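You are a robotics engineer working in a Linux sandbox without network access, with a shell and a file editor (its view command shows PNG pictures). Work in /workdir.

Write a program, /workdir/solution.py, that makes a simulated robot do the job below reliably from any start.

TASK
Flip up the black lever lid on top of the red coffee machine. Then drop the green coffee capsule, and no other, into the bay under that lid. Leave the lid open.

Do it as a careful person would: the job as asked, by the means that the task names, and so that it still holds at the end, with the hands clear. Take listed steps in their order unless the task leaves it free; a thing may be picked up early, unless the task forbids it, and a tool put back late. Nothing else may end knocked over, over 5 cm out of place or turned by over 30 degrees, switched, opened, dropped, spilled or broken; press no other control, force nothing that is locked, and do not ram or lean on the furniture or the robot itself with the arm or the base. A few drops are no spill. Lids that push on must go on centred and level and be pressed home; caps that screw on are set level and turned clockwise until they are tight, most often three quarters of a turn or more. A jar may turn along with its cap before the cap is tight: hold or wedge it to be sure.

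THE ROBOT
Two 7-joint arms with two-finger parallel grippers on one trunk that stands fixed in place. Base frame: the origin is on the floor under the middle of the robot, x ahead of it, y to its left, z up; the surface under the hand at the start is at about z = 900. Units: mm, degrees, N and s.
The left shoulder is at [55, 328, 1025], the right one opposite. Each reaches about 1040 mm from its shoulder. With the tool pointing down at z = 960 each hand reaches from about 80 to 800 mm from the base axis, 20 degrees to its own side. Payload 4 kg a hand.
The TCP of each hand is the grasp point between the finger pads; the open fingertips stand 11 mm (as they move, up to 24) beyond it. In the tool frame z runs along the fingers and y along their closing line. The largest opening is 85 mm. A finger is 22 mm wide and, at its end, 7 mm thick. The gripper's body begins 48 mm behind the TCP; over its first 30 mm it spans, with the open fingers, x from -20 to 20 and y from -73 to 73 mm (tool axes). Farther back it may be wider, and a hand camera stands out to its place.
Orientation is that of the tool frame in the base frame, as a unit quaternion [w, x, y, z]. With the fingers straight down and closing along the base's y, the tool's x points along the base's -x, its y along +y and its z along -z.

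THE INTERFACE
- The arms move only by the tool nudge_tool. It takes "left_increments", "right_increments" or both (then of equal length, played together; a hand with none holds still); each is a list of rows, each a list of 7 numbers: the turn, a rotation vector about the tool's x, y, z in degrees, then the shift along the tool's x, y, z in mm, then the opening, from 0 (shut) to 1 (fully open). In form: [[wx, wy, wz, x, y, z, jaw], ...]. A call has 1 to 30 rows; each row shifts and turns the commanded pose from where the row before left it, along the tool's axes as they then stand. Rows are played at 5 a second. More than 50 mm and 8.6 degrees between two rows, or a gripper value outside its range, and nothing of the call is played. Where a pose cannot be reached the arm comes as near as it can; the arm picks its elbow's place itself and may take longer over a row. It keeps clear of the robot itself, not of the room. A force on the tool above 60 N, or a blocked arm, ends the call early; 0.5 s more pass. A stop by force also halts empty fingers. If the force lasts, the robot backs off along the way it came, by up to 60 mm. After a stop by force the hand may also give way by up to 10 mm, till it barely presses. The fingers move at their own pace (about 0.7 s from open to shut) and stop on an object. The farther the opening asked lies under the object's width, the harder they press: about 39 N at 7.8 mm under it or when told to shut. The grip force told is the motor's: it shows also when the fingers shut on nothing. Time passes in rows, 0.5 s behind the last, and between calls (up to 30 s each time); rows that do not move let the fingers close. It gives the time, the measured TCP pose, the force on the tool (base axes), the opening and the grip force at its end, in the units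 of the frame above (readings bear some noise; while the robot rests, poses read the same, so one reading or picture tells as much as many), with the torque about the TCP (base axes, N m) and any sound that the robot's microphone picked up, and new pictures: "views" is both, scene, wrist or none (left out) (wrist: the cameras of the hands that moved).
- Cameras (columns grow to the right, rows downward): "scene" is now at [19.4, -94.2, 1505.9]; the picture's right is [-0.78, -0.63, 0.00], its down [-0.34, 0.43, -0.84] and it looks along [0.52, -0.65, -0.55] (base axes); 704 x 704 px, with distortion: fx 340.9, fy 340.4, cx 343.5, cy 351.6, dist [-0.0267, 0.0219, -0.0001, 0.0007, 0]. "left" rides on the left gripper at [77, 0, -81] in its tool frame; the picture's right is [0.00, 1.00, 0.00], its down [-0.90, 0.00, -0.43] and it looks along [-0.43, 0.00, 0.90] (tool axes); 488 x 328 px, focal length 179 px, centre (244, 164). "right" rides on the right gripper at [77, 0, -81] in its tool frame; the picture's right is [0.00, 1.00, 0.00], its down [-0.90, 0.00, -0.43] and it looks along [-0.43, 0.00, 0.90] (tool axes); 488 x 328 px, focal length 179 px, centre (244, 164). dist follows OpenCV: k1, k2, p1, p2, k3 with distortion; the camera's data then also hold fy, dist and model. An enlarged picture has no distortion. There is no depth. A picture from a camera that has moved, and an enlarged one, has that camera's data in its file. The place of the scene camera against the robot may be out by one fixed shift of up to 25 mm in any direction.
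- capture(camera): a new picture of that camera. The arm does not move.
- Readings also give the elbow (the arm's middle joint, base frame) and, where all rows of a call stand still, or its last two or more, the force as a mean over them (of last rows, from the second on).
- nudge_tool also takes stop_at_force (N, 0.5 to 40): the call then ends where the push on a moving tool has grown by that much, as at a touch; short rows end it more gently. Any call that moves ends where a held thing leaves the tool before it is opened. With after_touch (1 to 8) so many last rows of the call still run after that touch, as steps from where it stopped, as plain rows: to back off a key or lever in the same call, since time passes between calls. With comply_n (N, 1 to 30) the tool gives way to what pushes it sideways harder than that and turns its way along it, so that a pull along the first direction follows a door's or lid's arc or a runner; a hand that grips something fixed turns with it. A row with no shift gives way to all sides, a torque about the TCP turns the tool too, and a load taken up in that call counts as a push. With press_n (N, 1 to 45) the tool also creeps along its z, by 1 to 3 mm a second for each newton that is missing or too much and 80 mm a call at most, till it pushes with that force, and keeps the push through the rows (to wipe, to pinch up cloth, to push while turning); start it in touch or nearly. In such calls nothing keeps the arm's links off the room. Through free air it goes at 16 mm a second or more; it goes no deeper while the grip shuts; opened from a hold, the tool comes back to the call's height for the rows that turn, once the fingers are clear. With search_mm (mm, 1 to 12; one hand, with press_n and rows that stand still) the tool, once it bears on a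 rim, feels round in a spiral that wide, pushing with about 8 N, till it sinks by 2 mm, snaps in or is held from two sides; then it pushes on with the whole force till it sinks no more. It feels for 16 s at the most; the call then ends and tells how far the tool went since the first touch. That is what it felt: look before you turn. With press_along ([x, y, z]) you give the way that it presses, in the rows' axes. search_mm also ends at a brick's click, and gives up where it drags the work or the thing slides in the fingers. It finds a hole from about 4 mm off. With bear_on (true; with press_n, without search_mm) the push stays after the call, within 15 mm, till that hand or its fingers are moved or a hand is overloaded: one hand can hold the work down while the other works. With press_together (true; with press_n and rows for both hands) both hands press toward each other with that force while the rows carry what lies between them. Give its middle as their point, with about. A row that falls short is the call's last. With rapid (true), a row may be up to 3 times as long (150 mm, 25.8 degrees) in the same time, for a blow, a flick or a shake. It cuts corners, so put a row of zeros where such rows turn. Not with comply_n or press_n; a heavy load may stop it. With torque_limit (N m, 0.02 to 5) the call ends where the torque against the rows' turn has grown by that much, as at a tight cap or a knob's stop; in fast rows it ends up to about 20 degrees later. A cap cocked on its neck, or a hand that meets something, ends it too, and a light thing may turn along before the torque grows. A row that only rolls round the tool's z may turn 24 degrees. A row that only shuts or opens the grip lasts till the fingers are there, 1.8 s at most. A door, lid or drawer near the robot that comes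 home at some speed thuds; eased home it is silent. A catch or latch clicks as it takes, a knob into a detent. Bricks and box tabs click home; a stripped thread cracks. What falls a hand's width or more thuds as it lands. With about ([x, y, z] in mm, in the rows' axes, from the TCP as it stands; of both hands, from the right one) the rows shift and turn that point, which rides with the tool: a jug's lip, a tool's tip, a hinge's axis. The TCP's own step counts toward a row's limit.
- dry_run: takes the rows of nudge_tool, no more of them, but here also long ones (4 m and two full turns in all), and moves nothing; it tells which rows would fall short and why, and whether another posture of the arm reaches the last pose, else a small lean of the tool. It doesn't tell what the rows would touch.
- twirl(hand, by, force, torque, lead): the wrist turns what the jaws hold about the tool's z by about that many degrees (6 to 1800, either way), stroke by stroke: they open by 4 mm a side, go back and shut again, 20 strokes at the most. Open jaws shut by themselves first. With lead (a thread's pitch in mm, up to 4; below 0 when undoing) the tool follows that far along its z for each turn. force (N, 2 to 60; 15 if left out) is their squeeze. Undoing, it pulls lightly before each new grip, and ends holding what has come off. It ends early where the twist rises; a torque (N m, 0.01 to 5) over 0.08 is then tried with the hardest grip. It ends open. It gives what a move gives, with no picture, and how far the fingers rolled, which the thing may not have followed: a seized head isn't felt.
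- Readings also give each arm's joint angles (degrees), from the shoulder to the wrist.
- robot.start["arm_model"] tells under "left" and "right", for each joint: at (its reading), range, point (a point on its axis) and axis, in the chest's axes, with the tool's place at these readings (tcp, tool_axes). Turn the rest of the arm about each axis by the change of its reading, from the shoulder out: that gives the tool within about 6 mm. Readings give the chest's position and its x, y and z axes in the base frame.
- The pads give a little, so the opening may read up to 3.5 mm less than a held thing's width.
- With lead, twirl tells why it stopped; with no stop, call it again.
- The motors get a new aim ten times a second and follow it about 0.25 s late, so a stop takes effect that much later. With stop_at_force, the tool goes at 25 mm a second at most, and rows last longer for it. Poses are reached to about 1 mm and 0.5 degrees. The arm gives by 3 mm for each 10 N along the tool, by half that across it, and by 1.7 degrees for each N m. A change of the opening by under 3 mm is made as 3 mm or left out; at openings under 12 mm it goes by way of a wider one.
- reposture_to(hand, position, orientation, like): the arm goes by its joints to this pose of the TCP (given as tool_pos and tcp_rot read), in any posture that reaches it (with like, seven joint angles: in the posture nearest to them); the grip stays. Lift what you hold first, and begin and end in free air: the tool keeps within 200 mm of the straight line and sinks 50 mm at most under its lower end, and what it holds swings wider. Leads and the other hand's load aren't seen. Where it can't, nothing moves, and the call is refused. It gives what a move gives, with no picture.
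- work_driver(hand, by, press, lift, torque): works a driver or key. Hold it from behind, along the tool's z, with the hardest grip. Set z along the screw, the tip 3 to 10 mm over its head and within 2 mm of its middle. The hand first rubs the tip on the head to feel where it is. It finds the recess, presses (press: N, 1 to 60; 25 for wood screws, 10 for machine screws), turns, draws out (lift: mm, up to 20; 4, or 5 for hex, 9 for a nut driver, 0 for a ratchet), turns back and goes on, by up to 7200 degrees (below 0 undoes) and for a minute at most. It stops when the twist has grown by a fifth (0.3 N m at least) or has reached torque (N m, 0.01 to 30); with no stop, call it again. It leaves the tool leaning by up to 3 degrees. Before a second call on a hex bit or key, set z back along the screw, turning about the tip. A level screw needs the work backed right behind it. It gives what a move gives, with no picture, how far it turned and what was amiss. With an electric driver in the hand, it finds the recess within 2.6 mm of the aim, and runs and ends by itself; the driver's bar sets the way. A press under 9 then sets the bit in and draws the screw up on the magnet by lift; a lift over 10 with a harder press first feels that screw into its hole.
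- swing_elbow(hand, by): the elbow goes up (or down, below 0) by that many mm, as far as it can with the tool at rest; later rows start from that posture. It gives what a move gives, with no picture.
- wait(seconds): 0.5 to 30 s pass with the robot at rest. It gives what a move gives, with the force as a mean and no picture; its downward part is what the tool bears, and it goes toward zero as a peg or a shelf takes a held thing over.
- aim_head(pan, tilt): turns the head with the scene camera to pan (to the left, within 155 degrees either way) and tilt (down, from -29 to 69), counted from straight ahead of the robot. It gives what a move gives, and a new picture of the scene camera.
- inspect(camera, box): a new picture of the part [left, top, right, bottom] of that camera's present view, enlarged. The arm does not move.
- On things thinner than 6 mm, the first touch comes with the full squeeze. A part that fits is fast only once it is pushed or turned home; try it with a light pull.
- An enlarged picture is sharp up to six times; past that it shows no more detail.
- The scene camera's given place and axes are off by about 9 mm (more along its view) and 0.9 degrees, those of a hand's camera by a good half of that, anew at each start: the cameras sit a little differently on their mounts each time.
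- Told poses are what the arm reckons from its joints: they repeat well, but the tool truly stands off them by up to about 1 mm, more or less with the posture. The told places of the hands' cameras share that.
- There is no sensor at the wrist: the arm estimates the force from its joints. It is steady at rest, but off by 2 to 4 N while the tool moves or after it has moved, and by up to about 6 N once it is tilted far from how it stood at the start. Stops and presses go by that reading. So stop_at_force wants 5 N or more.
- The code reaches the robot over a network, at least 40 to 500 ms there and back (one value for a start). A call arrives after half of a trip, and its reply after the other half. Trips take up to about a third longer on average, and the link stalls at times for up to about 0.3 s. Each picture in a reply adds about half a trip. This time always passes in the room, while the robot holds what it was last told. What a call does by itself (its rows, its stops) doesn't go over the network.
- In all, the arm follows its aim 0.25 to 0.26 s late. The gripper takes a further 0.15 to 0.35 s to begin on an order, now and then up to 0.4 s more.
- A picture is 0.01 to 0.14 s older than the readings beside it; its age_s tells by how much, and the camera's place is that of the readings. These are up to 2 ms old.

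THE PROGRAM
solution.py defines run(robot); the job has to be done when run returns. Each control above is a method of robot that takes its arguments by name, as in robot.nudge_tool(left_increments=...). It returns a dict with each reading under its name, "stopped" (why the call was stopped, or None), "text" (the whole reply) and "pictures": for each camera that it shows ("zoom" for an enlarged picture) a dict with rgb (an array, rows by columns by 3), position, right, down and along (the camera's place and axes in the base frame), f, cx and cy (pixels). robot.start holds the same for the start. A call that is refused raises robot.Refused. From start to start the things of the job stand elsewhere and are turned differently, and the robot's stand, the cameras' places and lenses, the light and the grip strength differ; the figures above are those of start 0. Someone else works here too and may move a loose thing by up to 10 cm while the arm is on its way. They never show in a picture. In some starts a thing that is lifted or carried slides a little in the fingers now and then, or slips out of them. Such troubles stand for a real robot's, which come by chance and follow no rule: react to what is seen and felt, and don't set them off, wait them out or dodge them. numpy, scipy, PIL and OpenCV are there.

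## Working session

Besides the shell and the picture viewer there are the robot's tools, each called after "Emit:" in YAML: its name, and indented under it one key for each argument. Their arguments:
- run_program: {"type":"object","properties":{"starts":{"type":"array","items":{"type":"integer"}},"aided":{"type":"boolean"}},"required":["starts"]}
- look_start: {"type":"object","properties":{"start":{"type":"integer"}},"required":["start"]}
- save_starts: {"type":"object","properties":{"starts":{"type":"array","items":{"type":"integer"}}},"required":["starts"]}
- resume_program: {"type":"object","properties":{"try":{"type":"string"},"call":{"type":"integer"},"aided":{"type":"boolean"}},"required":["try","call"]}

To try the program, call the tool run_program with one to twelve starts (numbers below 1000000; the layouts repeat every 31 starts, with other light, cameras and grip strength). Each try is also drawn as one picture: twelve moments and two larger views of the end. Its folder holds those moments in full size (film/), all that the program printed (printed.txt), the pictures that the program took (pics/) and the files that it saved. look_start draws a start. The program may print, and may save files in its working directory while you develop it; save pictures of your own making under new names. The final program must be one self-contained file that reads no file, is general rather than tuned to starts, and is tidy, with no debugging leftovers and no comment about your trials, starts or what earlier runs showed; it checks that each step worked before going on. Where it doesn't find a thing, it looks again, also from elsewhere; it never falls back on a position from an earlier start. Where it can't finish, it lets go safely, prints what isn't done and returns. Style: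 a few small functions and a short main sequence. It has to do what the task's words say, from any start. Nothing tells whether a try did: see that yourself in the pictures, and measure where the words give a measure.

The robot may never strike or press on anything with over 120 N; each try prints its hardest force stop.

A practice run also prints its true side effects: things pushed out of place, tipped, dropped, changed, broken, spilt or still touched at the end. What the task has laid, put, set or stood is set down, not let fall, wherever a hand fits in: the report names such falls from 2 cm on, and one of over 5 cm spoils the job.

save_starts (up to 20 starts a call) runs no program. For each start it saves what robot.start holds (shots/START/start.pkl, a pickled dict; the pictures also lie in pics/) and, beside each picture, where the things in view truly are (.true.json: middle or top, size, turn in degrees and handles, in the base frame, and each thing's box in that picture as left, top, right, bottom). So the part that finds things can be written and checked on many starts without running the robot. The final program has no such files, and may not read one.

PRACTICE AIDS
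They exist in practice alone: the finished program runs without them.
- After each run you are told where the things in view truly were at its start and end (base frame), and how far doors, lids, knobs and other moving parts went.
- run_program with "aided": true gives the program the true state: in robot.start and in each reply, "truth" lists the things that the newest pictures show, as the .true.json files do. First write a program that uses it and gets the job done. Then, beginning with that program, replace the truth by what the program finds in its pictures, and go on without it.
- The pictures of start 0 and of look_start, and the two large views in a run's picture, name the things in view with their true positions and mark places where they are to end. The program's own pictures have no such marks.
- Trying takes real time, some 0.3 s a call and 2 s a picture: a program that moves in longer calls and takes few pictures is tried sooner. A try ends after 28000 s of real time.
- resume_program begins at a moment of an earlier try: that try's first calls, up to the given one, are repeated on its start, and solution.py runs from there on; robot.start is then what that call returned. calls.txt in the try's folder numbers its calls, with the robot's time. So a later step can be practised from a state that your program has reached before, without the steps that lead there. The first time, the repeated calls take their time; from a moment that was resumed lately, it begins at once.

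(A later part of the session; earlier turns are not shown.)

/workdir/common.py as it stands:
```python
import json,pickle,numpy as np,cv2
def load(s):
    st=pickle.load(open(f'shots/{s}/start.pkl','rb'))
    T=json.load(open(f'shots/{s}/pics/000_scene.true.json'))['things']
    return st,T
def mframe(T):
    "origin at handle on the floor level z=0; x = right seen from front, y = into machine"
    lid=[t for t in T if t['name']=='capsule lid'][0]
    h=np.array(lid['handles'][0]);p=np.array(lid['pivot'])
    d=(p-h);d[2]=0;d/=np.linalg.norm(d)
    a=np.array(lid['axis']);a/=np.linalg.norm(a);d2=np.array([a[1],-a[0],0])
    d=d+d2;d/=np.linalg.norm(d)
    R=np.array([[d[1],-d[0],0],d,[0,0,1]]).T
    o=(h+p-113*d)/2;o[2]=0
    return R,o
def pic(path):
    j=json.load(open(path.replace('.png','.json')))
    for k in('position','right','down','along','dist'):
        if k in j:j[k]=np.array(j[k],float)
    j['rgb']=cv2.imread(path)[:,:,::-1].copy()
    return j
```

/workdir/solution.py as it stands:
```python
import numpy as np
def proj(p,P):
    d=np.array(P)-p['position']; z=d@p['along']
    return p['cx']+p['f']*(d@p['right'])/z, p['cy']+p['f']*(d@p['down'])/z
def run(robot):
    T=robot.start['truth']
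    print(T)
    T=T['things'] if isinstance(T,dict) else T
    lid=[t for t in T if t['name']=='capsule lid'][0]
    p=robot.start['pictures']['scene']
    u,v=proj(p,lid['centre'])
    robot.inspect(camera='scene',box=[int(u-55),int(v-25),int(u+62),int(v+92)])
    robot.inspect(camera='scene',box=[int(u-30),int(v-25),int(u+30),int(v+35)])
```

View /workdir/m.png

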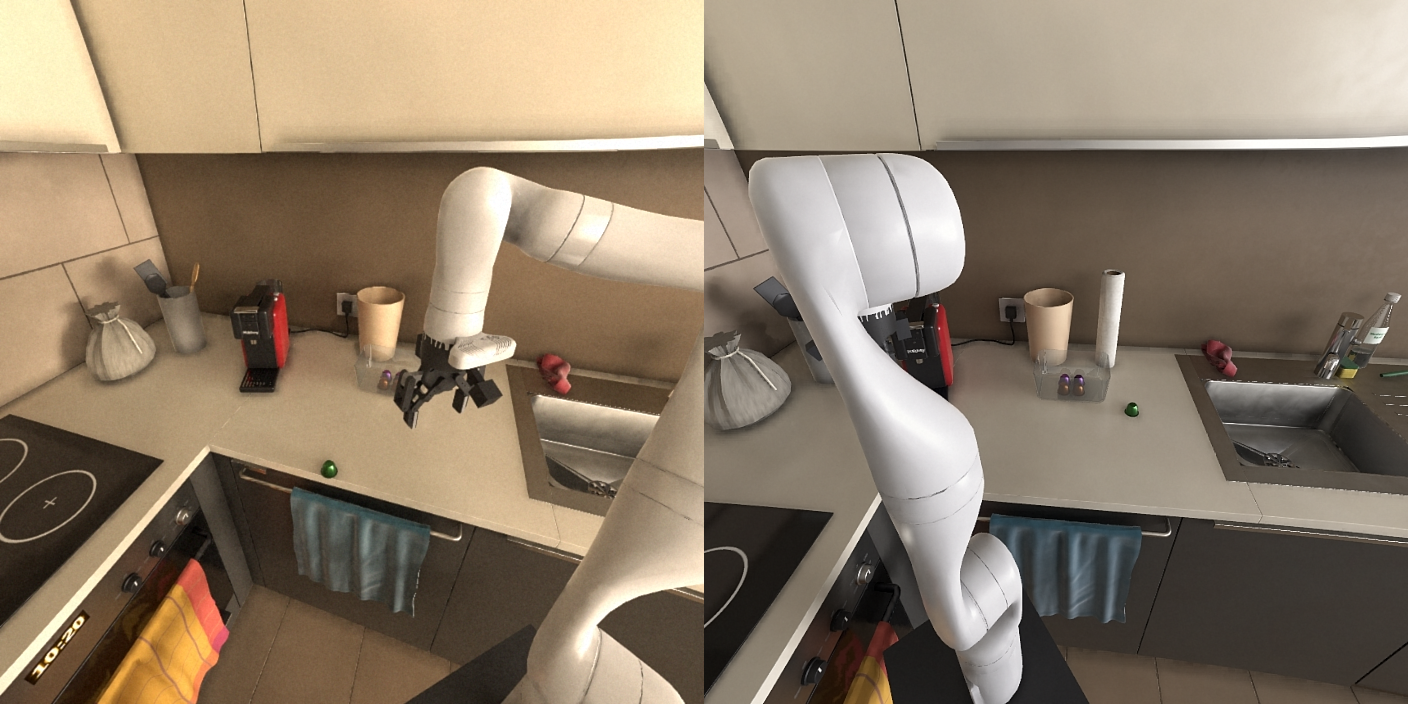

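```bash
cd /workdir; cat >> common.py <<'E'
def ray(p,u,v):
    K=np.array([[p['f'],0,p['cx']],[0,p.get('fy',p['f']),p['cy']],[0,0,1]])
    x,y=cv2.undistortPoints(np.array([[[u,v]]],float),K,np.array(p.get('dist',[0]*5),float))[0,0]
    d=p['right']*x+p['down']*y+p['along'];return d/np.linalg.norm(d)
def onz(p,u,v,z):
    d=ray(p,u,v);return p['position']+d*(z-p['position'][2])/d[2]
def tri(os_,ds):
    A=sum(np.eye(3)-np.outer(d,d) for d in ds);b=sum((np.eye(3)-np.outer(d,d))@o for o,d in zip(os_,ds))
    return np.linalg.solve(A,b)
E
python3 - <<'E'
from common import *
np.set_printoptions(precision=0,suppress=True)
c,s_=np.cos(np.radians(18)),np.sin(np.radians(18))
Rr=np.array([[c,s_,0],[-s_,c,0],[0,0,1]]).T  # room axes (cols) in the machine frame
Rr=np.array([[c,-s_,0],[s_,c,0],[0,0,1]]).T
O=[];D=[]
for s,pts,seam in ((14,[(211,447),(560,553),(300,334),(520,368),(160,461),(85,365)],(261,152)),(20,[(1257-704,527),(1000-704,513),(1000-704,342),(1175-704,354),(1175-704,356),(1245-704,481)],(920-704,149)),(0,[(285,431),(700,630),(240,439)],(384,131))):
    st,T=load(s);R,o=mframe(T);p=st['pictures']['scene']
    for u,v in pts:
        m=(onz(p,u,v,900)-o)@R;print(s,(u,v),m,m@Rr)
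    O.append((p['position']-o)@R@Rr);D.append(ray(p,*seam)@R@Rr)
print(O,tri(O,D))
for s in range(31):
    st,T=load(s);R,o=mframe(T)
    f=lambda p:(np.array(p)-o)@R@Rr
    print(s,[f(t['centre'])[:2] for t in T if t['name']=='coffee capsule' and t['centre'][2]<915],[f(t['centre'])[:2] for t in T if t['name'] in('capsule box','kitchen roll','beige pot')],'RS',f([55,-328,0])[:2],'rt',f(st['right_tool_pos'])[:2])
E
```

```text
14 (211, 447) [ -87. -203.  900.] [ -20. -220.  900.]
14 (560, 553) [ 627. -449.  900.] [ 735. -233.  900.]
14 (300, 334) [ 62. 390. 900.] [-62. 390. 900.]
14 (520, 368) [829. 149. 900.] [743. 398. 900.]
14 (160, 461) [-192. -247.  900.] [-106. -294.  900.]
14 (85, 365) [-649.  161.  900.] [-667.  -48.  900.]
20 (553, 527) [ 615. -456.  900.] [ 726. -243.  900.]
20 (296, 513) [ 151. -325.  900.] [ 245. -263.  900.]
20 (296, 342) [217. 345. 900.] [100. 395. 900.]
20 (471, 354) [786. 137. 900.] [706. 373. 900.]
20 (471, 356) [780. 125. 900.] [703. 360. 900.]
20 (541, 481) [ 664. -362.  900.] [ 744. -139.  900.]
0 (285, 431) [ -78. -207.  900.] [ -10. -221.  900.]
0 (700, 630) [ 647. -412.  900.] [ 743. -192.  900.]
0 (240, 439) [-170. -257.  900.] [ -82. -297.  900.]
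[array([ 465., -654., 1511.]), array([ 377., -657., 1510.]), array([ 420., -633., 1506.])] [ 133.  -85. 1509.]
0 [array([360., -85.])] [array([366., 127.]), array([466., 272.]), array([286., 292.])] RS [ 410. -397.] rt [337. -60.]
1 [array([ 389., -207.])] [array([366., 126.]), array([286., 292.])] RS [ 372. -428.] rt [ 235. -110.]
2 [array([ 253., -141.])] [array([366., 125.])] RS [ 636. -478.] rt [ 404. -260.]
3 [array([380.,  -7.])] [array([365., 127.]), array([465., 271.])] RS [ 726. -485.] rt [ 425. -158.]
4 [array([ 504., -187.])] [array([366., 127.])] RS [ 701. -438.] rt [ 485. -204.]
5 [array([ 294., -142.])] [array([366., 126.])] RS [ 614. -442.] rt [ 370. -236.]
6 [array([ 666., -109.])] [array([365., 125.])] RS [ 644. -471.] rt [ 405. -261.]
7 [array([600.,  17.])] [array([366., 125.]), array([467., 269.])] RS [ 703. -500.] rt [ 434. -147.]
8 [array([ 312., -176.])] [] RS [ 658. -506.] rt [ 430. -284.]
9 [array([ 353., -170.])] [] RS [ 675. -485.] rt [ 435. -275.]
10 [array([ 244., -140.])] [] RS [ 681. -506.] rt [ 468. -269.]
11 [array([316., -32.])] [array([366., 125.])] RS [ 677. -426.] rt [ 440. -213.]
12 [array([ 585., -133.])] [array([366., 125.]), array([466., 270.]), array([287., 290.])] RS [ 683. -452.] rt [ 395. -115.]
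13 [array([468., -14.])] [array([366., 126.]), array([465., 271.])] RS [ 709. -436.] rt [ 387. -130.]
14 [array([ 295., -218.])] [array([365., 125.])] RS [ 684. -476.] rt [ 486. -226.]
15 [array([446., -44.])] [array([366., 125.])] RS [ 657. -487.] rt [ 440. -253.]
16 [array([373., -71.])] [array([365., 127.])] RS [ 681. -431.] rt [ 457. -204.]
17 [] [] RS [ 373. -435.] rt [  55. -460.]
18 [array([ 235., -170.])] [array([366., 127.])] RS [ 681. -494.] rt [ 476. -250.]
19 [array([ 507., -158.])] [array([366., 127.]), array([465., 272.])] RS [ 693. -458.] rt [ 399. -125.]
20 [array([525.,  39.])] [] RS [ 686. -957.] rt [ 933. -757.]
21 [array([221., -46.])] [array([365., 128.])] RS [ 664. -419.] rt [ 421. -212.]
22 [array([ 539., -125.])] [array([366., 127.])] RS [ 734. -464.] rt [ 541. -210.]
23 [array([248., -44.])] [array([365., 127.])] RS [ 678. -514.] rt [ 369. -196.]
24 [array([ 305., -174.])] [array([366., 127.])] RS [ 714. -489.] rt [ 509. -245.]
25 [array([ 439., -154.])] [array([365., 126.]), array([466., 271.]), array([286., 291.])] RS [ 444. -408.] rt [375. -70.]
26 [array([306., -30.])] [array([366., 126.])] RS [ 634. -434.] rt [ 396. -222.]
27 [array([468., -38.])] [array([366., 126.])] RS [ 721. -471.] rt [ 525. -219.]
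28 [array([402., -20.])] [array([365., 127.])] RS [ 619. -512.] rt [ 291. -213.]
29 [array([388., -50.])] [array([366., 127.])] RS [ 689. -424.] rt [ 450. -214.]
30 [array([496., -80.])] [array([366., 126.])] RS [ 667. -512.] rt [ 370. -182.]
```

```bash
cd /workdir; cat > dev_base.py <<'E'
import numpy as np, cv2, pickle
from scipy.spatial.transform import Rotation as Rot
UP=np.array([0,0,1.])
def tool_axes(heading,tilt):
    h,t=np.radians([heading,tilt])
    ahead=np.array([np.cos(h),np.sin(h),0])
    z=ahead*np.sin(t)-UP*np.cos(t); x=ahead*np.cos(t)+UP*np.sin(t)
    return np.column_stack([x,np.cross(z,x),z])
class Arm:
    def __init__(s,robot,side):
        s.robot,s.side,s.last=robot,side,robot.start
        s.jaw=1.0
    def read(s,k): return np.array(s.last[f'{s.side}_{k}'],float)
    @property
    def pos(s): return s.read('tool_pos')
    @property
    def rot(s): return Rot.from_quat(np.roll(s.read('tcp_rot'),-1)).as_matrix()
    def rows(s,path,step=30,turn=6):
        p,R=s.pos,s.rot;rows=[]
        for p1,R1 in path:
            w=Rot.from_matrix(R.T@R1).as_rotvec()
            n=int(max(1,np.ceil(np.linalg.norm(p1-p)/step),np.ceil(np.degrees(np.linalg.norm(w))/turn)))
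            d=(p1-p)/n;dR=Rot.from_rotvec(w/n).as_matrix()
            for _ in range(n):
                rows.append([*map(float,np.degrees(w/n)),*map(float,R.T@d),s.jaw]);R=R@dR
            p=p1
        return rows
    def play(s,rows,**kw):
        for i in range(0,len(rows),30):
            s.last=s.robot.nudge_tool(**{f'{s.side}_increments':rows[i:i+30]},**kw)
            if s.last['stopped']: print('STOP',s.last['stopped']);return False
        return True
    def move(s,p,R=None,step=30,turn=6,**kw):
        R=s.rot if R is None else R
        ok=s.play(s.rows([(np.array(p,float),R)],step,turn),**kw)
        print('move err',np.round(s.pos-p,1),'%.1f'%np.degrees(Rot.from_matrix(s.rot.T@R).magnitude()),'q',s.read('joint angles'),'el',s.read('elbow'),'F',s.read('ft_force'),'t',s.last['time_s'])
        return ok
    def grip(s,mm):
        s.jaw=mm/85;s.play([[0]*6+[s.jaw]]*3)
def truth_frame(T):
    lid=[t for t in T if t['name']=='capsule lid'][0]
    h=np.array(lid['handles'][0]);p=np.array(lid['pivot'])
    d=(p-h);d[2]=0;d/=np.linalg.norm(d)
    a=np.array(lid['axis']);a/=np.linalg.norm(a);d2=np.array([a[1],-a[0],0])
    d=d+d2;d/=np.linalg.norm(d)
    R=np.array([[d[1],-d[0],0],d,[0,0,1]]).T
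    o=(h+p-113*d)/2;o[2]=0
    return R,o,np.degrees(np.arctan2(d[1],d[0]))
E
cat > exp.py <<'E'
def run(robot):
    R,o,hd=truth_frame(robot.start['truth'])
    M=lambda x,y,z:o+R@np.array([x,y,z],float)
    side='right' if o[1]<0 else 'left'
    a=Arm(robot,side)
    # roll
    cur=np.degrees(np.arctan2(a.rot[1,0],a.rot[0,0]))
    q7=a.read('joint angles')[6]
    print(robot.dry_run(**{side+'_increments':[[0,0,170,0,0,0,1]]})['text'])
    print(robot.dry_run(**{side+'_increments':[[0,0,-170,0,0,0,1]]})['text'])
    Rt=tool_axes(hd,55)
    q=np.roll(Rot.from_matrix(Rt).as_quat(),1)
    like=list(a.read('joint angles'));like[4]=0;like[5]=40;like[6]=0
    a.last=robot.reposture_to(hand=side,position=list(map(float,M(0,-130,1200))),orientation=list(map(float,q)),like=list(map(float,like)))
    print(a.last['text'])
    robot.capture(camera=side)
    robot.capture(camera='scene')
    a.move(M(0,-130,1100),tool_axes(hd,75),views='wrist')
    a.move(M(0,-60,1200),tool_axes(hd,60),views='wrist')
    robot.inspect(camera=side,box=[122,50,366,214])
    a.move(M(0,10,1230),tool_axes(hd,55),views='wrist')
    robot.inspect(camera=side,box=[122,50,366,214])
    a.move(M(0,-60,1200),tool_axes(hd,55))
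    a.move(M(100,-10,1160),tool_axes(hd+55,75),views='wrist')
    robot.inspect(camera=side,box=[122,50,366,214])
E
cat dev_base.py exp.py > solution.py
```

```text
(no output)
```

Emit:
run_program:
  starts: [14]
  aided: true

```text
start 14: the program ran to its end; ended at 25 s after 13 calls; force stops 0; side effects: none; picture: runs/005_start14/film.png
truly, at the start (base frame, mm): capsule lid middle [900.0, -122.0, 1142.0], turned to -0.0 degrees (shut 0.0, open 95.0); coffee capsule middle [502.0, -194.0, 913.0], turned -126.0 degrees; back left hob knob middle [329.0, 350.0, 783.0], turned to 0.0 degrees (shut 0.0, open 270.0); front left hob knob middle [279.0, 392.0, 783.0], turned to 0.0 degrees (shut 0.0, open 270.0); back right hob knob middle [490.0, 216.0, 783.0], turned to 0.0 degrees (shut 0.0, open 270.0); oven function dial middle [217.0, 443.0, 785.0], turned to 0.0 degrees (shut 0.0, open 180.0); coffee capsule middle [693.0, -470.0, 917.0], turned -40.0 degrees; front right hob knob middle [540.0, 174.0, 783.0], turned to 0.0 degrees (shut 0.0, open 270.0); coffee capsule middle [718.0, -439.0, 917.0], turned -40.0 degrees; capsule box middle [721.0, -467.0, 942.0], turned 50.0 degrees; coffee capsule middle [723.0, -495.0, 917.0], turned -40.0 degrees; coffee capsule middle [749.0, -465.0, 917.0], turned -40.0 degrees
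truly, at the end (base frame, mm): capsule lid middle [900.0, -122.0, 1142.0], turned to -0.0 degrees (shut 0.0, open 95.0); coffee capsule middle [502.0, -194.0, 913.0], turned -126.0 degrees; capsule bay top [921.0, -131.0, 1108.0], turned -112.0 degrees; coffee machine lungo key middle [987.0, -200.0, 1110.0], slid to -0.0 (shut 0.0, open 3.0); coffee machine power key middle [1023.0, -215.0, 1110.0], slid to -0.0 (shut 0.0, open 3.0); capsule coffee machine middle [998.0, -162.0, 1019.0], turned -112.0 degrees; water tank middle [1119.0, -210.0, 1015.0], turned -40.0 degrees; back left hob knob middle [329.0, 350.0, 783.0], turned to 0.0 degrees (shut 0.0, open 270.0); coffee capsule middle [718.0, -439.0, 917.0], turned -40.0 degrees; front left hob knob middle [279.0, 392.0, 783.0], turned to 0.0 degrees (shut 0.0, open 270.0); coffee capsule middle [749.0, -465.0, 917.0], turned -40.0 degrees; capsule box middle [721.0, -467.0, 942.0], turned 50.0 degrees; beige pot middle [899.0, -512.0, 1003.0], turned -40.0 degrees; back right hob knob middle [490.0, 216.0, 783.0], turned to 0.0 degrees (shut 0.0, open 270.0); coffee capsule middle [693.0, -470.0, 917.0], turned -40.0 degrees; oven function dial middle [217.0, 443.0, 785.0], turned to 0.0 degrees (shut 0.0, open 180.0)
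truly, parts that move: capsule lid turns from 0 (shut) to 95 (open) degrees: -0 at the start, -0 to -0 on the way, -0 at the end; back left hob knob turns from 0 (shut) to 270 (open) degrees: 0 at the start, 0 to 0 on the way, 0 at the end; front left hob knob turns from 0 (shut) to 270 (open) degrees: 0 at the start, 0 to 0 on the way, 0 at the end; back right hob knob turns from 0 (shut) to 270 (open) degrees: 0 at the start, 0 to 0 on the way, 0 at the end; oven function dial turns from 0 (shut) to 180 (open) degrees: 0 at the start, 0 to 0 on the way, 0 at the end; front right hob knob turns from 0 (shut) to 270 (open) degrees: 0 at the start, 0 to 0 on the way, 0 at the end; coffee machine power key slides from 0 (shut) to 3 (open) mm: -0 at the start, -0 to -0 on the way, -0 at the end; oven temperature dial turns from 0 (shut) to 300 (open) degrees: 0 at the start, 0 to 0 on the way, 0 at the end
every row is in reach
right hand would fall short: row 1 (row 1: joint 6, 7 at its end (1 is at the shoulder); short by 1.0 mm and 109.0 degrees; another posture of the arm reaches the last pose)
time_s: 11.2
left_tool_pos: [373.7, 335.2, 1129.6]
left_tcp_rot: [0.001, 0.001, 1.0, 0.0]
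left_ft_force: [-0.2, 0.0, 1.1]
left_ft_torque: [-0.06, -0.08, -0.01]
left_opening: 85.1
left_grasp_force: 0.1
left_joint angles: [-108.7, -20.2, -77.8, 89.9, -19.8, 94.2, -149.8]
left_elbow: [99.0, 183.1, 1416.9]
right_tool_pos: [737.2, -58.4, 1200.1]
right_tcp_rot: [0.089, 0.87, -0.167, 0.455]
right_ft_force: [0.2, -1.1, 3.5]
right_ft_torque: [-0.08, 0.45, -0.12]
right_opening: 85.1
right_grasp_force: 0.0
right_joint angles: [45.3, 38.3, 13.9, 48.1, 40.2, 66.2, -65.7]
right_elbow: [248.1, -147.9, 1354.2]
chest position: [0.0, 0.1, 1024.7]
chest axes: [[1.0, 0.0, 0.0], [0.0, 1.0, 0.0], [0.0, 0.0, 1.0]]
head pan, tilt: [-21.5, 30.9]
move err [-0.8  0.6  0.1] 0.4 q [  67.9   47.6   46.2   79.4   58.3   37.7 -106.9] el [ 184.9  -42.1 1305.1] F [-0.5 -2.   4.9] t 13.3
move err [ 0.   0.8 -0.3] 0.2 q [ 43.1  43.9  23.3  42.8  33.9  59.  -61.4] el [ 277.9 -133.9 1326.1] F [-1.4 -2.3  5. ] t 15.8
move err [-18.1   6.   -8.4] 1.6 q [ 30.7  58.6  18.8   2.5  23.4  79.2 -44.3] el [ 372.8 -151.  1242.2] F [-1.  -1.6  3.9] t 19.0
move err [0.  0.2 1. ] 0.1 q [ 39.8  46.   21.2  33.7  27.7  66.3 -54.7] el [ 297. -140. 1315.] F [-0.9 -2.4  5.3] t 20.9
move err [ 0.   0.9 -1.5] 0.3 q [-37.9  50.8 -69.7  83.8  62.1   3.4 -14.6] el [ 308.  -535.9 1295. ] F [ 1.5 -2.4  3.6] t 24.7
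```

```bash
cd /workdir; cat > mont.py <<'E'
import sys,glob
from PIL import Image
out,cols,w=sys.argv[1],int(sys.argv[2]),int(sys.argv[3]);f=sys.argv[4:]
ims=[Image.open(x).convert('RGB') for x in f]
ims=[i.resize((w,int(i.size[1]*w/i.size[0])),Image.LANCZOS) for i in ims]
h=max(i.size[1] for i in ims)
im=Image.new('RGB',(cols*w,h*((len(f)+cols-1)//cols)))
for i,x in enumerate(ims): im.paste(x,(i%cols*w,i//cols*h))
im.save(out)
E
ls runs/005_start14/pics/*.png; python3 mont.py m.png 2 732 $(ls runs/005_start14/pics/*.png | grep -v -e 000_ -e scene); cat runs/005_start14/pics/*zoom.json; file runs/005_start14/pics/*zoom.png
```

```text
runs/005_start14/pics/000_left.png
runs/005_start14/pics/000_right.png
runs/005_start14/pics/000_scene.png
runs/005_start14/pics/005_right.png
runs/005_start14/pics/006_scene.png
runs/005_start14/pics/007_right.png
runs/005_start14/pics/008_right.png
runs/005_start14/pics/009_zoom.png
runs/005_start14/pics/010_right.png
runs/005_start14/pics/012_zoom.png
runs/005_start14/pics/014_right.png
runs/005_start14/pics/016_zoom.png
{"position": [773.1, -71.5, 1306.9], "right": [-0.3706, -0.9288, 0.0018], "down": [-0.7659, 0.3046, -0.5663], "along": [0.5254, -0.2113, -0.8242], "f": 357.3, "cx": 244.0, "cy": 228.0, "age_s": 0.052}{"position": [826.1, -94.7, 1330.4], "right": [-0.3712, -0.9286, -0.0002], "down": [-0.7956, 0.3182, -0.5157], "along": [0.4788, -0.1912, -0.8568], "f": 357.3, "cx": 244.0, "cy": 228.0, "age_s": 0.022}{"position": [763.0, -226.8, 1253.6], "right": [0.5473, -0.837, -0.0032], "down": [-0.5421, -0.3516, -0.7632], "along": [0.6376, 0.4194, -0.6462], "f": 357.3, "cx": 244.0, "cy": 228.0, "age_s": 0.053}bash: file: command not found
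```

View /workdir/m.png

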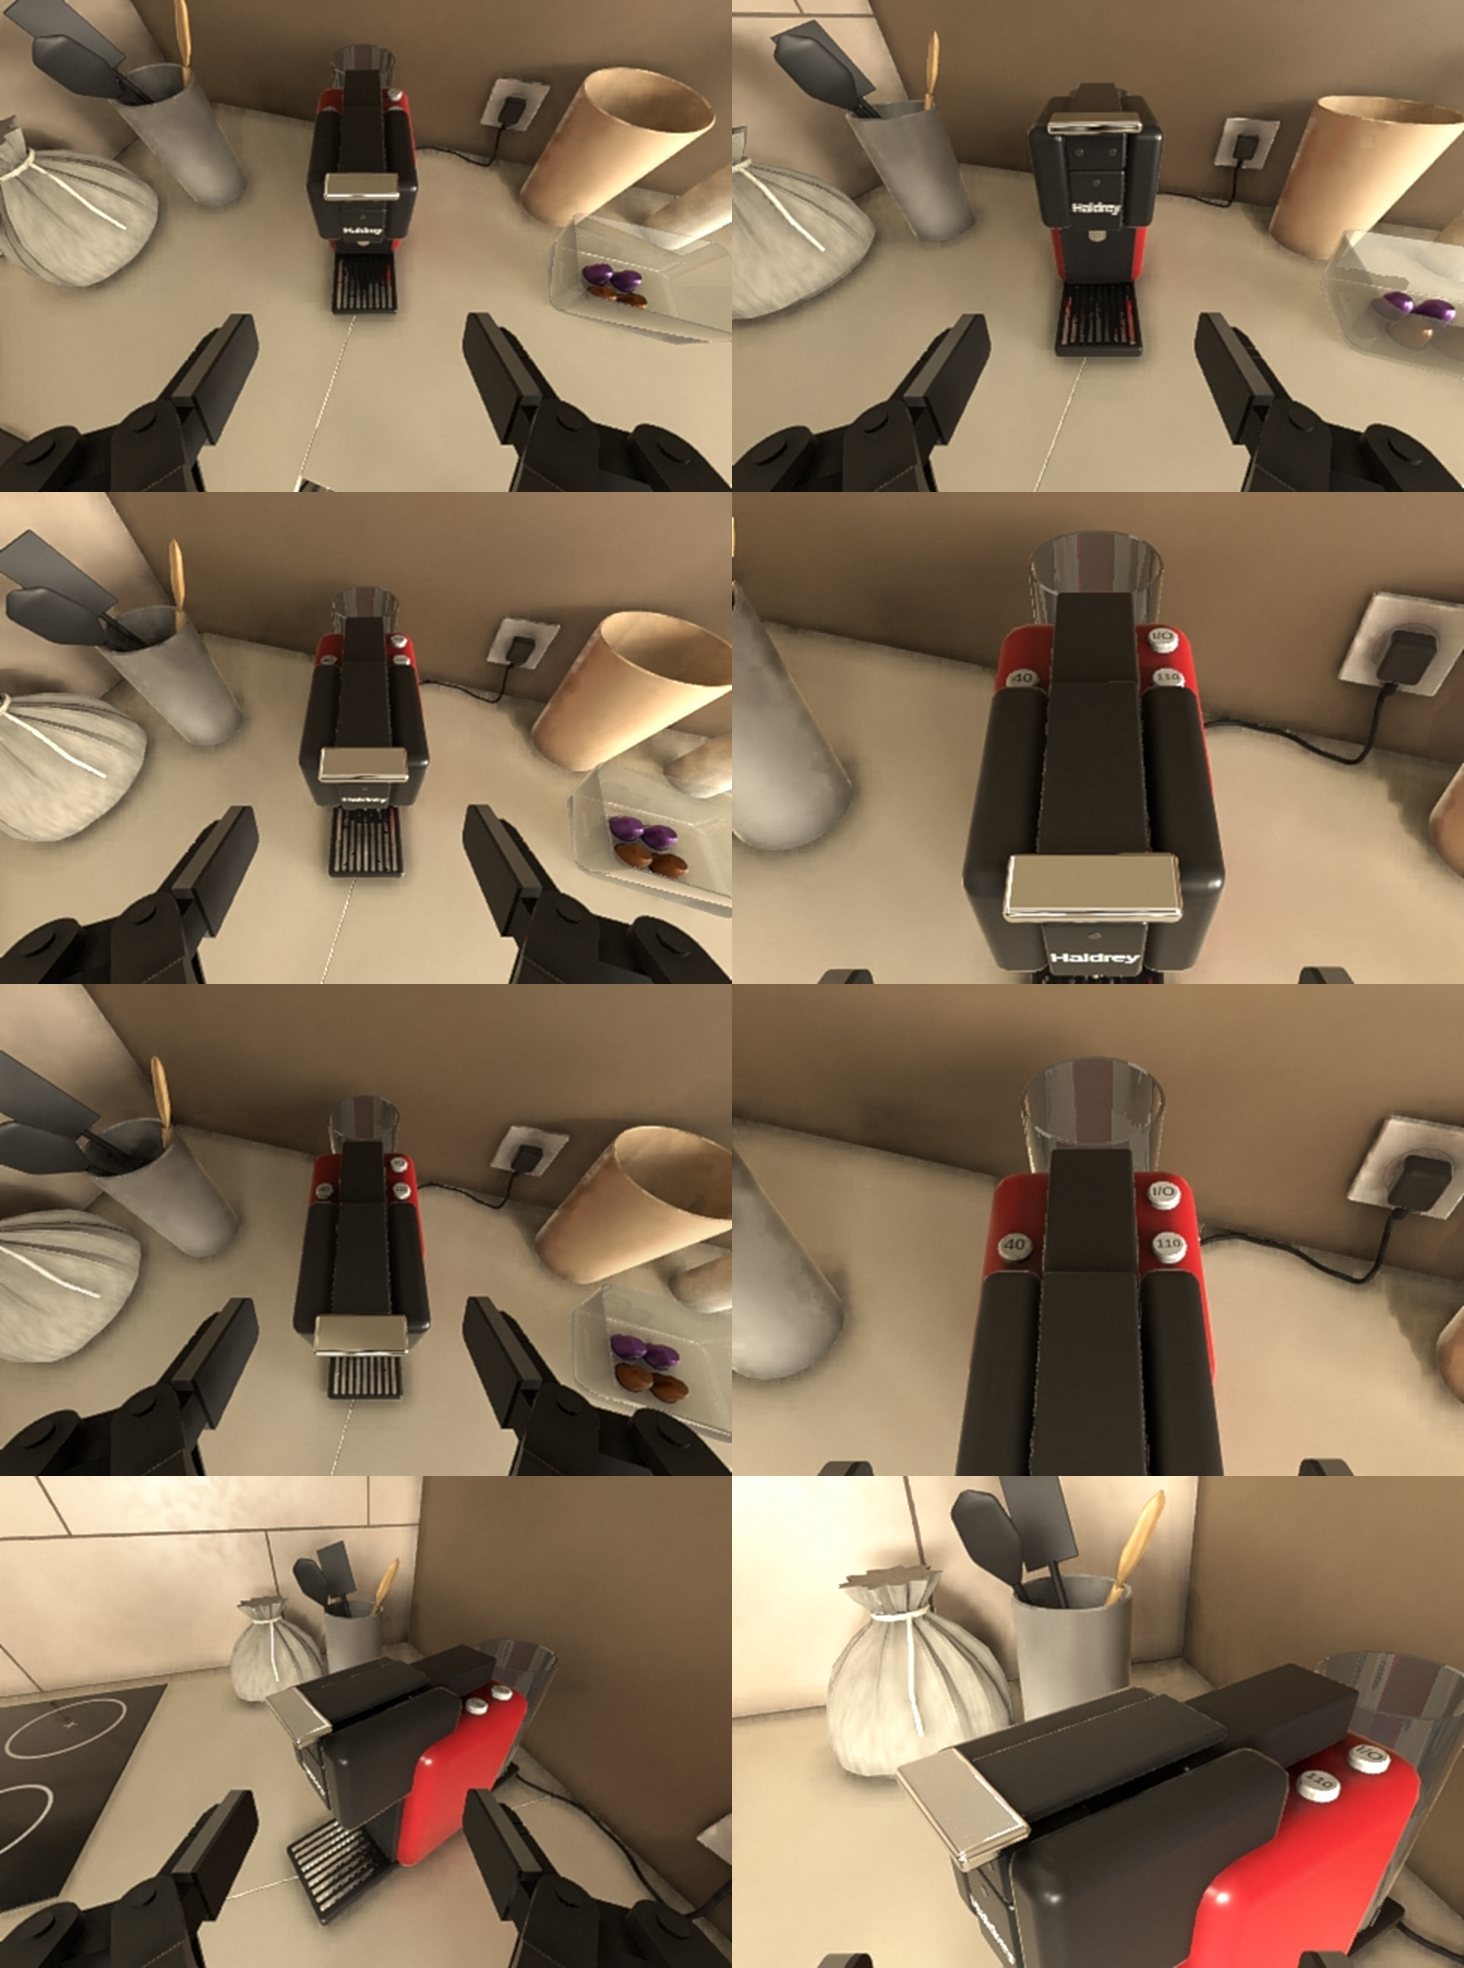

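```bash
cd /workdir; cat > ovl.py <<'E'
from common import *
import sys
def proj(p,P):
    d=np.atleast_2d(P)-p['position'];z=d@p['along']
    x,y=d@p['right']/z,d@p['down']/z
    if 'dist' in p:
        k1,k2,p1,p2,k3=p['dist'];r=x*x+y*y;g=1+k1*r+k2*r*r
        x,y=x*g+2*p1*x*y+p2*(r+2*x*x),y*g+p1*(r+2*y*y)+2*p2*x*y
    return np.c_[p['cx']+p['f']*x,p['cy']+p.get('fy',p['f'])*y]
def crop(path,box,k,out):
    im=cv2.imread(path);x0,y0,x1,y1=box
    c=cv2.resize(im[y0:y1,x0:x1],None,fx=k,fy=k,interpolation=cv2.INTER_CUBIC)
    c=(255*(c/255.)**0.7).astype(np.uint8)
    for x in range((x0+19)//20*20,x1,20):
        X=int((x-x0)*k);cv2.line(c,(X,0),(X,10),(0,255,0),1);cv2.putText(c,str(x),(X-12,22),0,0.4,(0,255,0))
    for y in range((y0+19)//20*20,y1,20):
        Y=int((y-y0)*k);cv2.line(c,(0,Y),(10,Y),(0,255,0),1);cv2.putText(c,str(y),(12,Y+4),0,0.4,(0,255,0))
    cv2.imwrite(out,c)
E
python3 - <<'E'
from ovl import *
st,T=load(14);R,o=mframe(T)
np.set_printoptions(precision=1,suppress=True)
D='runs/005_start14/pics/'
def P(n): return pic(D+n+'.png')
def m(name,obs):
    O=[];Ds=[]
    for n,(u,v) in obs.items():
        p=P(n);O.append((p['position']-o)@R);Ds.append(ray(p,u,v)@R)
    X=tri(O,Ds);print(name,X,[round(float(np.linalg.norm(np.cross(X-a,d))),1) for a,d in zip(O,Ds)])
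k=lambda x,y,c,r:((x-732*c)/1.5,(y-492*r)/1.5)
m('IO',{'009_zoom':k(1162,637,1,1),'012_zoom':k(1163,1191,1,2),'016_zoom':k(1368,1755,1,3)})
m('110',{'009_zoom':k(1168,677,1,1),'012_zoom':k(1168,1243,1,2),'016_zoom':k(1319,1781,1,3)})
m('bar back right top',{'009_zoom':k(1173,853,1,1),'016_zoom':k(1030,1826,1,3),'005_right':k(396,173,0,0)})
m('bar back left top',{'009_zoom':k(1011,855,1,1),'016_zoom':k(950,1749,1,3),'005_right':k(327,174,0,0)})
m('bar front right top',{'009_zoom':k(1181,908,1,1),'016_zoom':k(963,1853,1,3),'005_right':k(397,193,0,0)})
m('bar front left top',{'009_zoom':k(1006,909,1,1),'016_zoom':k(897,1766,1,3),'005_right':k(326,194,0,0)})
m('text',{'009_zoom':k(1095,957,1,1),'016_zoom':k(993,1930,1,3),'007_right':k(1096,208,1,0)})
m('tray fl',{'007_right':k(1055,352,1,0),'014_right':k(288,1860,0,3),'008_right':k(329,873,0,1)})
m('tray fr',{'007_right':k(1142,352,1,0),'014_right':k(323,1921,0,3),'008_right':k(405,873,0,1)})
m('spine back r',{'012_zoom':k(1131,1150,1,2),'016_zoom':k(1357,1690,1,3)})
m('spine back l',{'012_zoom':k(1053,1150,1,2),'016_zoom':k(1270,1664,1,3)})
m('lid back r',{'009_zoom':k(1138,683,1,1),'016_zoom':k(1227,1727,1,3)})
m('nozzle',{'007_right':k(1097,238,1,0),'005_right':k(363,243,0,0)})
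m('dot3',{'007_right':k(1096,183,1,0),'009_zoom':k(1095,936,1,1),'016_zoom':k(984,1900,1,3)})
for n in('005_right','007_right','008_right','010_right','014_right'): print(n,(P(n)['position']-o)@R)
E
```

```text
IO [  39.6  196.5 1102.6] [0.3, 0.9, 0.9]
110 [  40.1  156.8 1103.8] [0.5, 1.3, 0.9]
bar back right top [  27.2   14.2 1140.6] [0.1, 1.4, 1.4]
bar back left top [ -31.8   12.5 1140.6] [0.7, 2.4, 1.8]
bar front right top [  27.3   -8.9 1141.7] [0.7, 1.6, 1.8]
bar front left top [ -31.4   -9.1 1140.7] [0.6, 1.8, 1.4]
text [  -0.9    3.3 1068.9] [1.1, 3.3, 3.4]
tray fl [-48.2 -35.  886.2] [8.5, 11.6, 4.1]
tray fr [ 51.6 -35.4 900.8] [2.4, 0.7, 2.0]
spine back r [  20.1  202.1 1128.3] [1.2, 1.2]
spine back l [ -23.7  192.6 1131.4] [3.0, 3.0]
lid back r [  18.7  111.7 1138.1] [0.3, 0.3]
nozzle [  -2.1    7.4 1036.4] [0.1, 0.1]
dot3 [  -0.4    2.8 1091.7] [4.1, 1.1, 4.8]
005_right [   0.  -152.1 1309.4]
007_right [   0.3 -188.2 1195.9]
008_right [  -0.7  -91.7 1306.9]
010_right [   1.2  -34.  1330.5]
014_right [ 147.3  -43.4 1253.5]
```

```bash
cd /workdir; cat > exp.py <<'E'
def run(robot):
    R,o,hd=truth_frame(robot.start['truth'])
    cap=np.array([t for t in robot.start['truth'] if t['name']=='coffee capsule' and t['centre'][2]<915][0]['centre'])
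    M=lambda x,y,z:o+R@np.array([x,y,z],float)
    side='right' if o[1]<0 else 'left'
    a=Arm(robot,side)
    Rt=tool_axes(hd,60)
    q=np.roll(Rot.from_matrix(Rt).as_quat(),1)
    like=list(a.read('joint angles'));like[4]=0;like[5]=40;like[6]=0
    a.last=robot.reposture_to(hand=side,position=list(map(float,M(0,-100,1200))),orientation=list(map(float,q)),like=list(map(float,like)))
    robot.inspect(camera=side,box=[122,164,366,328])
    a.grip(40)
    robot.inspect(camera=side,box=[122,164,366,328])
    a.grip(0)
    robot.inspect(camera=side,box=[122,164,366,328])
    Rl=tool_axes(hd+15,65)
    corner=Rl@np.array([11,0,24.])
    a.move(M(0,-45,1125)-corner,Rl)
    a.move(M(0,-1,1125)-corner,Rl,step=10,views='wrist',stop_at_force=8)
    for th0 in range(-4,96,8):
        r=np.interp(th0,[10,30,95],[114,103,90]);th=np.radians(th0)
        a.move(M(0,113-r*np.cos(th),1141+r*np.sin(th))-corner,Rl,step=5,views='wrist' if th0 in(12,44,92) else 'none')
        print(th0,[t['now'] for t in a.last['truth'] if t['name']=='capsule lid'],(a.read('ft_force')@R).round(1),a.last['text'].split('\n')[-2:] if 'sound' in a.last['text'] else '')
    a.move(M(0,20,1200),Rl,views='both')
    print([t['now'] for t in a.last['truth'] if t['name']=='capsule lid'])
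    robot.inspect(camera=side,box=[122,60,366,224])
    a.move(M(0,-60,1200),Rl,views='wrist')
    robot.inspect(camera=side,box=[122,40,366,204])
    a.move(M(0,40,1170),Rl,views='wrist')
    robot.inspect(camera=side,box=[122,100,366,264])
    a.move(M(0,-100,1200),Rl)
    a.grip(85)
    Rp=tool_axes(hd+15,60)
    a.move(cap+np.array([0,0,150]),Rp,views='wrist')
    a.move(cap+np.array([0,0,40])-Rp[:,2]*30,Rp,views='wrist')
    robot.inspect(camera=side,box=[122,120,366,284])
    a.move(cap+np.array([0,0,17])-Rp[:,2]*40,tool_axes(hd+15,75),views='wrist')
    robot.inspect(camera=side,box=[183,150,305,232])
E
cat dev_base.py exp.py > solution.py
cat > log.sh <<'E'
#!/bin/bash
cat $(ls -d runs/*_start$1 | tail -1)/printed.txt
E
chmod +x log.sh
```

```text
(no output)
```

Emit:
run_program:
  starts: [14]
  aided: true

```text
start 14: the program ran to its end; ended at 61 s after 34 calls; force stops 0; side effects: none; picture: runs/006_start14/film.png
truly, at the start (base frame, mm): capsule lid middle [900.0, -122.0, 1142.0], turned to -0.0 degrees (shut 0.0, open 95.0); coffee capsule middle [502.0, -194.0, 913.0], turned -126.0 degrees; back left hob knob middle [329.0, 350.0, 783.0], turned to 0.0 degrees (shut 0.0, open 270.0); front left hob knob middle [279.0, 392.0, 783.0], turned to 0.0 degrees (shut 0.0, open 270.0); back right hob knob middle [490.0, 216.0, 783.0], turned to 0.0 degrees (shut 0.0, open 270.0); oven function dial middle [217.0, 443.0, 785.0], turned to 0.0 degrees (shut 0.0, open 180.0); coffee capsule middle [693.0, -470.0, 917.0], turned -40.0 degrees; front right hob knob middle [540.0, 174.0, 783.0], turned to 0.0 degrees (shut 0.0, open 270.0); coffee capsule middle [718.0, -439.0, 917.0], turned -40.0 degrees; capsule box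 middle [721.0, -467.0, 942.0], turned 50.0 degrees; coffee capsule middle [723.0, -495.0, 917.0], turned -40.0 degrees; coffee capsule middle [749.0, -465.0, 917.0], turned -40.0 degrees
truly, at the end (base frame, mm): capsule lid middle [907.0, -111.0, 1142.0], turned to -0.0 degrees (shut 0.0, open 95.0); coffee capsule middle [502.0, -194.0, 913.0], turned -126.0 degrees; hand towel middle [435.0, -227.0, 676.0], its own corners [[534.0, -100.0, 459.0], [322.0, -346.0, 468.0], [343.0, -354.0, 573.0], [535.0, -110.0, 582.0]], 5% lying open; back left hob knob middle [329.0, 350.0, 783.0], turned to 0.0 degrees (shut 0.0, open 270.0); coffee capsule middle [718.0, -439.0, 917.0], turned -40.0 degrees; coffee capsule middle [693.0, -470.0, 917.0], turned -40.0 degrees; front left hob knob middle [279.0, 392.0, 783.0], turned to 0.0 degrees (shut 0.0, open 270.0); capsule box middle [721.0, -467.0, 942.0], turned 50.0 degrees; back right hob knob middle [490.0, 216.0, 783.0], turned to 0.0 degrees (shut 0.0, open 270.0); oven temperature dial middle [597.0, 126.0, 785.0], turned to 0.0 degrees (shut 0.0, open 300.0); coffee capsule middle [749.0, -465.0, 917.0], turned -40.0 degrees; oven function dial middle [217.0, 443.0, 785.0], turned to 0.0 degrees (shut 0.0, open 180.0); coffee capsule middle [723.0, -495.0, 917.0], turned -40.0 degrees; front right hob knob middle [540.0, 174.0, 783.0], turned to 0.0 degrees (shut 0.0, open 270.0)
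truly, parts that move: capsule lid turns from 0 (shut) to 95 (open) degrees: -0 at the start, -0 to 0.1 on the way, -0 at the end; back left hob knob turns from 0 (shut) to 270 (open) degrees: 0 at the start, 0 to 0 on the way, 0 at the end; front left hob knob turns from 0 (shut) to 270 (open) degrees: 0 at the start, 0 to 0 on the way, 0 at the end; back right hob knob turns from 0 (shut) to 270 (open) degrees: 0 at the start, 0 to 0 on the way, 0 at the end; oven function dial turns from 0 (shut) to 180 (open) degrees: 0 at the start, 0 to 0 on the way, 0 at the end; front right hob knob turns from 0 (shut) to 270 (open) degrees: 0 at the start, 0 to 0 on the way, 0 at the end; oven temperature dial turns from 0 (shut) to 300 (open) degrees: 0 at the start, 0 to 0 on the way, 0 at the end; coffee machine power key slides from 0 (shut) to 3 (open) mm: -0 at the start, -0 to -0 on the way, -0 at the end
4  39.7   4.4  57.8  51.3  36.3 -62.7] el [ 300.  -207.1 1348. ] F [-6.5  0.1 -6.8] t 29.7
28 [0.1] [ 2.3 -6.1 -6.8] 
move err [  3.1   1.9 -22. ] 1.3 q [ 26.9  40.2   3.3  55.4  49.9  36.3 -60. ] el [ 305.1 -211.8 1346.1] F [-4.2  1.  -7.8] t 31.8
36 [0.1] [ 0.6 -4.3 -7.8] 
STOP stopped in row 7 (right hand): the arm was blocked; the commanded pose is now the measured one
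move err [  2.5   2.5 -21.8] 2.2 q [ 25.1  41.6   1.1  50.2  46.6  39.4 -54.5] el [ 315.  -216.  1339.9] F [-5.2 -0.3 -6.5] t 34.3
44 [0.1] [ 2.2 -4.7 -6.5] 
move err [  3.6   1.9 -18.3] 0.9 q [ 23.9  42.4   0.4  47.4  45.7  39.1 -52.6] el [ 322.  -219.9 1335.1] F [-6.4 -0.4 -0.3] t 36.5
52 [0.1] [ 2.7 -5.8 -0.3] 
STOP stopped in row 6 (right hand): the arm was blocked; the commanded pose is now the measured one
move err [  1.7   1.7 -15. ] 1.7 q [ 22.5  44.3  -1.4  41.6  43.1  42.4 -47.6] el [ 333.  -221.8 1326. ] F [-9.7  0.5  2.9] t 38.8
60 [0.1] [ 3.1 -9.2  2.9] 
move err [ 1.8  1.8 -9. ] 0.7 q [ 21.4  45.9  -2.3  37.4  42.   43.2 -45.3] el [ 343.  -224.9 1317.9] F [-4.3  2.9 -5. ] t 40.5
68 [0.1] [-1.1 -5.1 -5. ] 
move err [-0.3  1.5 -3.3] 0.5 q [ 20.7  47.8  -3.1  32.6  41.1  45.  -42.5] el [ 353.2 -225.  1307.9] F [-6.4  2.6 -5. ] t 42.0
76 [0.1] [-0.  -6.9 -5. ] 
move err [-1.7  1.7  4.3] 0.3 q [ 19.8  50.1  -4.2  26.7  39.6  47.2 -39.6] el [ 365.  -226.1 1295.1] F [-7.5  4.3 -5.4] t 43.2
84 [0.1] [-1.2 -8.6 -5.4] 
move err [-1.7 -1.2  9.6] 1.0 q [ 18.9  52.5  -5.   21.6  38.7  48.3 -37. ] el [ 377.  -227.1 1280.9] F [-9.1  4.1 -3.7] t 44.7
92 [0.1] [ -0.4 -10.   -3.7] 
move err [  4.   -2.  -12.9] 0.8 q [ 25.9  42.1   3.8  50.8  46.1  36.5 -55.7] el [ 316.  -211.  1337.1] F [-3.6  0.7 -3.2] t 46.1
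[0.1]
move err [ 0.8 -4.7  9.8] 0.2 q [ 35.6  32.5   9.6  64.6  51.5  37.  -66.4] el [ 247.8 -201.9 1379.1] F [ 3.7 -3.3 -3.5] t 47.7
move err [-1.7  2.7  4.2] 0.9 q [ 25.6  43.9   4.5  50.9  48.7  33.9 -59.8] el [ 326.  -209.2 1328. ] F [-0.6 -2.3  2. ] t 49.6
move err [-0.3 -1.1  0. ] 0.2 q [ 41.6  29.7  12.5  71.7  56.6  37.1 -74.4] el [ 221.  -194.9 1390. ] F [ 1.3 -2.   3.4] t 51.6
move err [-1.5  0.7 -0.1] 0.3 q [  59.4    3.2   16.4  133.5   95.2   41.2 -128.1] el [  78.2 -311.1 1445. ] F [ 0.3 -1.9  2.8] t 56.7
move err [ 0.  -0.1  0.6] 0.2 q [  58.    18.5   11.8  144.3  116.    47.6 -163.6] el [ 136.1 -219.  1422.9] F [-0.8 -2.2  4.3] t 58.2
move err [ 7.  -1.  15.4] 12.7 q [  28.7   24.5  -27.5  144.9  112.2   66.6 -161.7] el [ 213.9 -253.  1409.1] F [-1.  -3.4  2.3] t 60.1
```

```bash
cd /workdir; ./log.sh 14 | head -18 | cut -c1-200; ls runs/006_start14/pics/*.png | tr '\n' ' '; python3 mont.py m.png 3 488 $(ls runs/006_start14/pics/*.png | grep -v -e 000_ -e scene | head -9)
```

```text
move err [-0.5  0.5 -0.4] 0.3 q [ 40.6  34.6  15.7  77.7  66.6  28.7 -88.2] el [ 246.1 -178.1 1369.9] F [ 0.1 -1.6  3.8] t 17.2
move err [ 0.6 -0.3 -0.6] 0.2 q [ 34.4  38.1  12.7  71.   62.4  27.2 -81.5] el [ 278.  -187.  1355.2] F [-0.7 -1.2  3.8] t 19.6
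move err [-0.  -0.2  0.3] 0.2 q [ 33.9  37.6  11.6  70.1  61.2  28.2 -79.5] el [ 277.  -191.1 1357. ] F [ 0.6 -2.5  2.9] t 20.8
-4 [-0.0] [2.1 1.5 2.9] 
move err [ -0.3   1.  -12.4] 1.3 q [ 32.5  37.6   9.1  68.1  58.4  30.7 -74.8] el [ 280.  -196.  1356.8] F [-3.  -0.9 -7.4] t 22.2
4 [0.1] [ 1.9 -2.5 -7.4] 
STOP stopped in row 6 (right hand): the arm was blocked; the commanded pose is now the measured one
move err [  0.9   2.7 -22.2] 2.5 q [ 31.1  38.3   6.8  64.7  55.3  33.4 -69.6] el [ 287.1 -198.9 1353.9] F [-6.6 -1.8 -8.5] t 24.6
12 [0.1] [ 4.1 -5.5 -8.5] 
move err [  2.5   1.8 -22.7] 1.7 q [ 29.7  38.6   5.9  62.4  54.   33.5 -67.2] el [ 290.8 -205.  1353. ] F [ -4.2   1.2 -11. ] t 26.9
20 [0.1] [  0.4  -4.3 -11. ] 
STOP stopped in row 8 (right hand): the arm was blocked; the commanded pose is now the measured one
move err [  2.8   1.9 -22. ] 2.1 q [ 28.4  39.7   4.4  57.8  51.3  36.3 -62.7] el [ 300.  -207.1 1348. ] F [-6.5  0.1 -6.8] t 29.7
28 [0.1] [ 2.3 -6.1 -6.8] 
move err [  3.1   1.9 -22. ] 1.3 q [ 26.9  40.2   3.3  55.4  49.9  36.3 -60. ] el [ 305.1 -211.8 1346.1] F [-4.2  1.  -7.8] t 31.8
36 [0.1] [ 0.6 -4.3 -7.8] 
STOP stopped in row 7 (right hand): the arm was blocked; the commanded pose is now the measured one
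move err [  2.5   2.5 -21.8] 2.2 q [ 25.1  41.6   1.1  50.2  46.6  39.4 -54.5] el [ 315.  -216.  1339.9] F [-5.2 -0.3 -6.5] t 34.3
runs/006_start14/pics/000_left.png runs/006_start14/pics/000_right.png runs/006_start14/pics/000_scene.png runs/006_start14/pics/003_zoom.png runs/006_start14/pics/005_zoom.png runs/006_start14/pics/007_zoom.png runs/006_start14/pics/010_right.png runs/006_start14/pics/014_right.png runs/006_start14/pics/019_right.png runs/006_start14/pics/027_right.png runs/006_start14/pics/028_right.png runs/006_start14/pics/028_scene.png runs/006_start14/pics/029_zoom.png runs/006_start14/pics/030_right.png runs/006_start14/pics/031_zoom.png runs/006_start14/pics/032_right.png runs/006_start14/pics/033_zoom.png runs/006_start14/pics/037_right.png runs/006_start14/pics/039_right.png runs/006_start14/pics/040_zoom.png runs/006_start14/pics/041_right.png runs/006_start14/pics/042_zoom.png 
```

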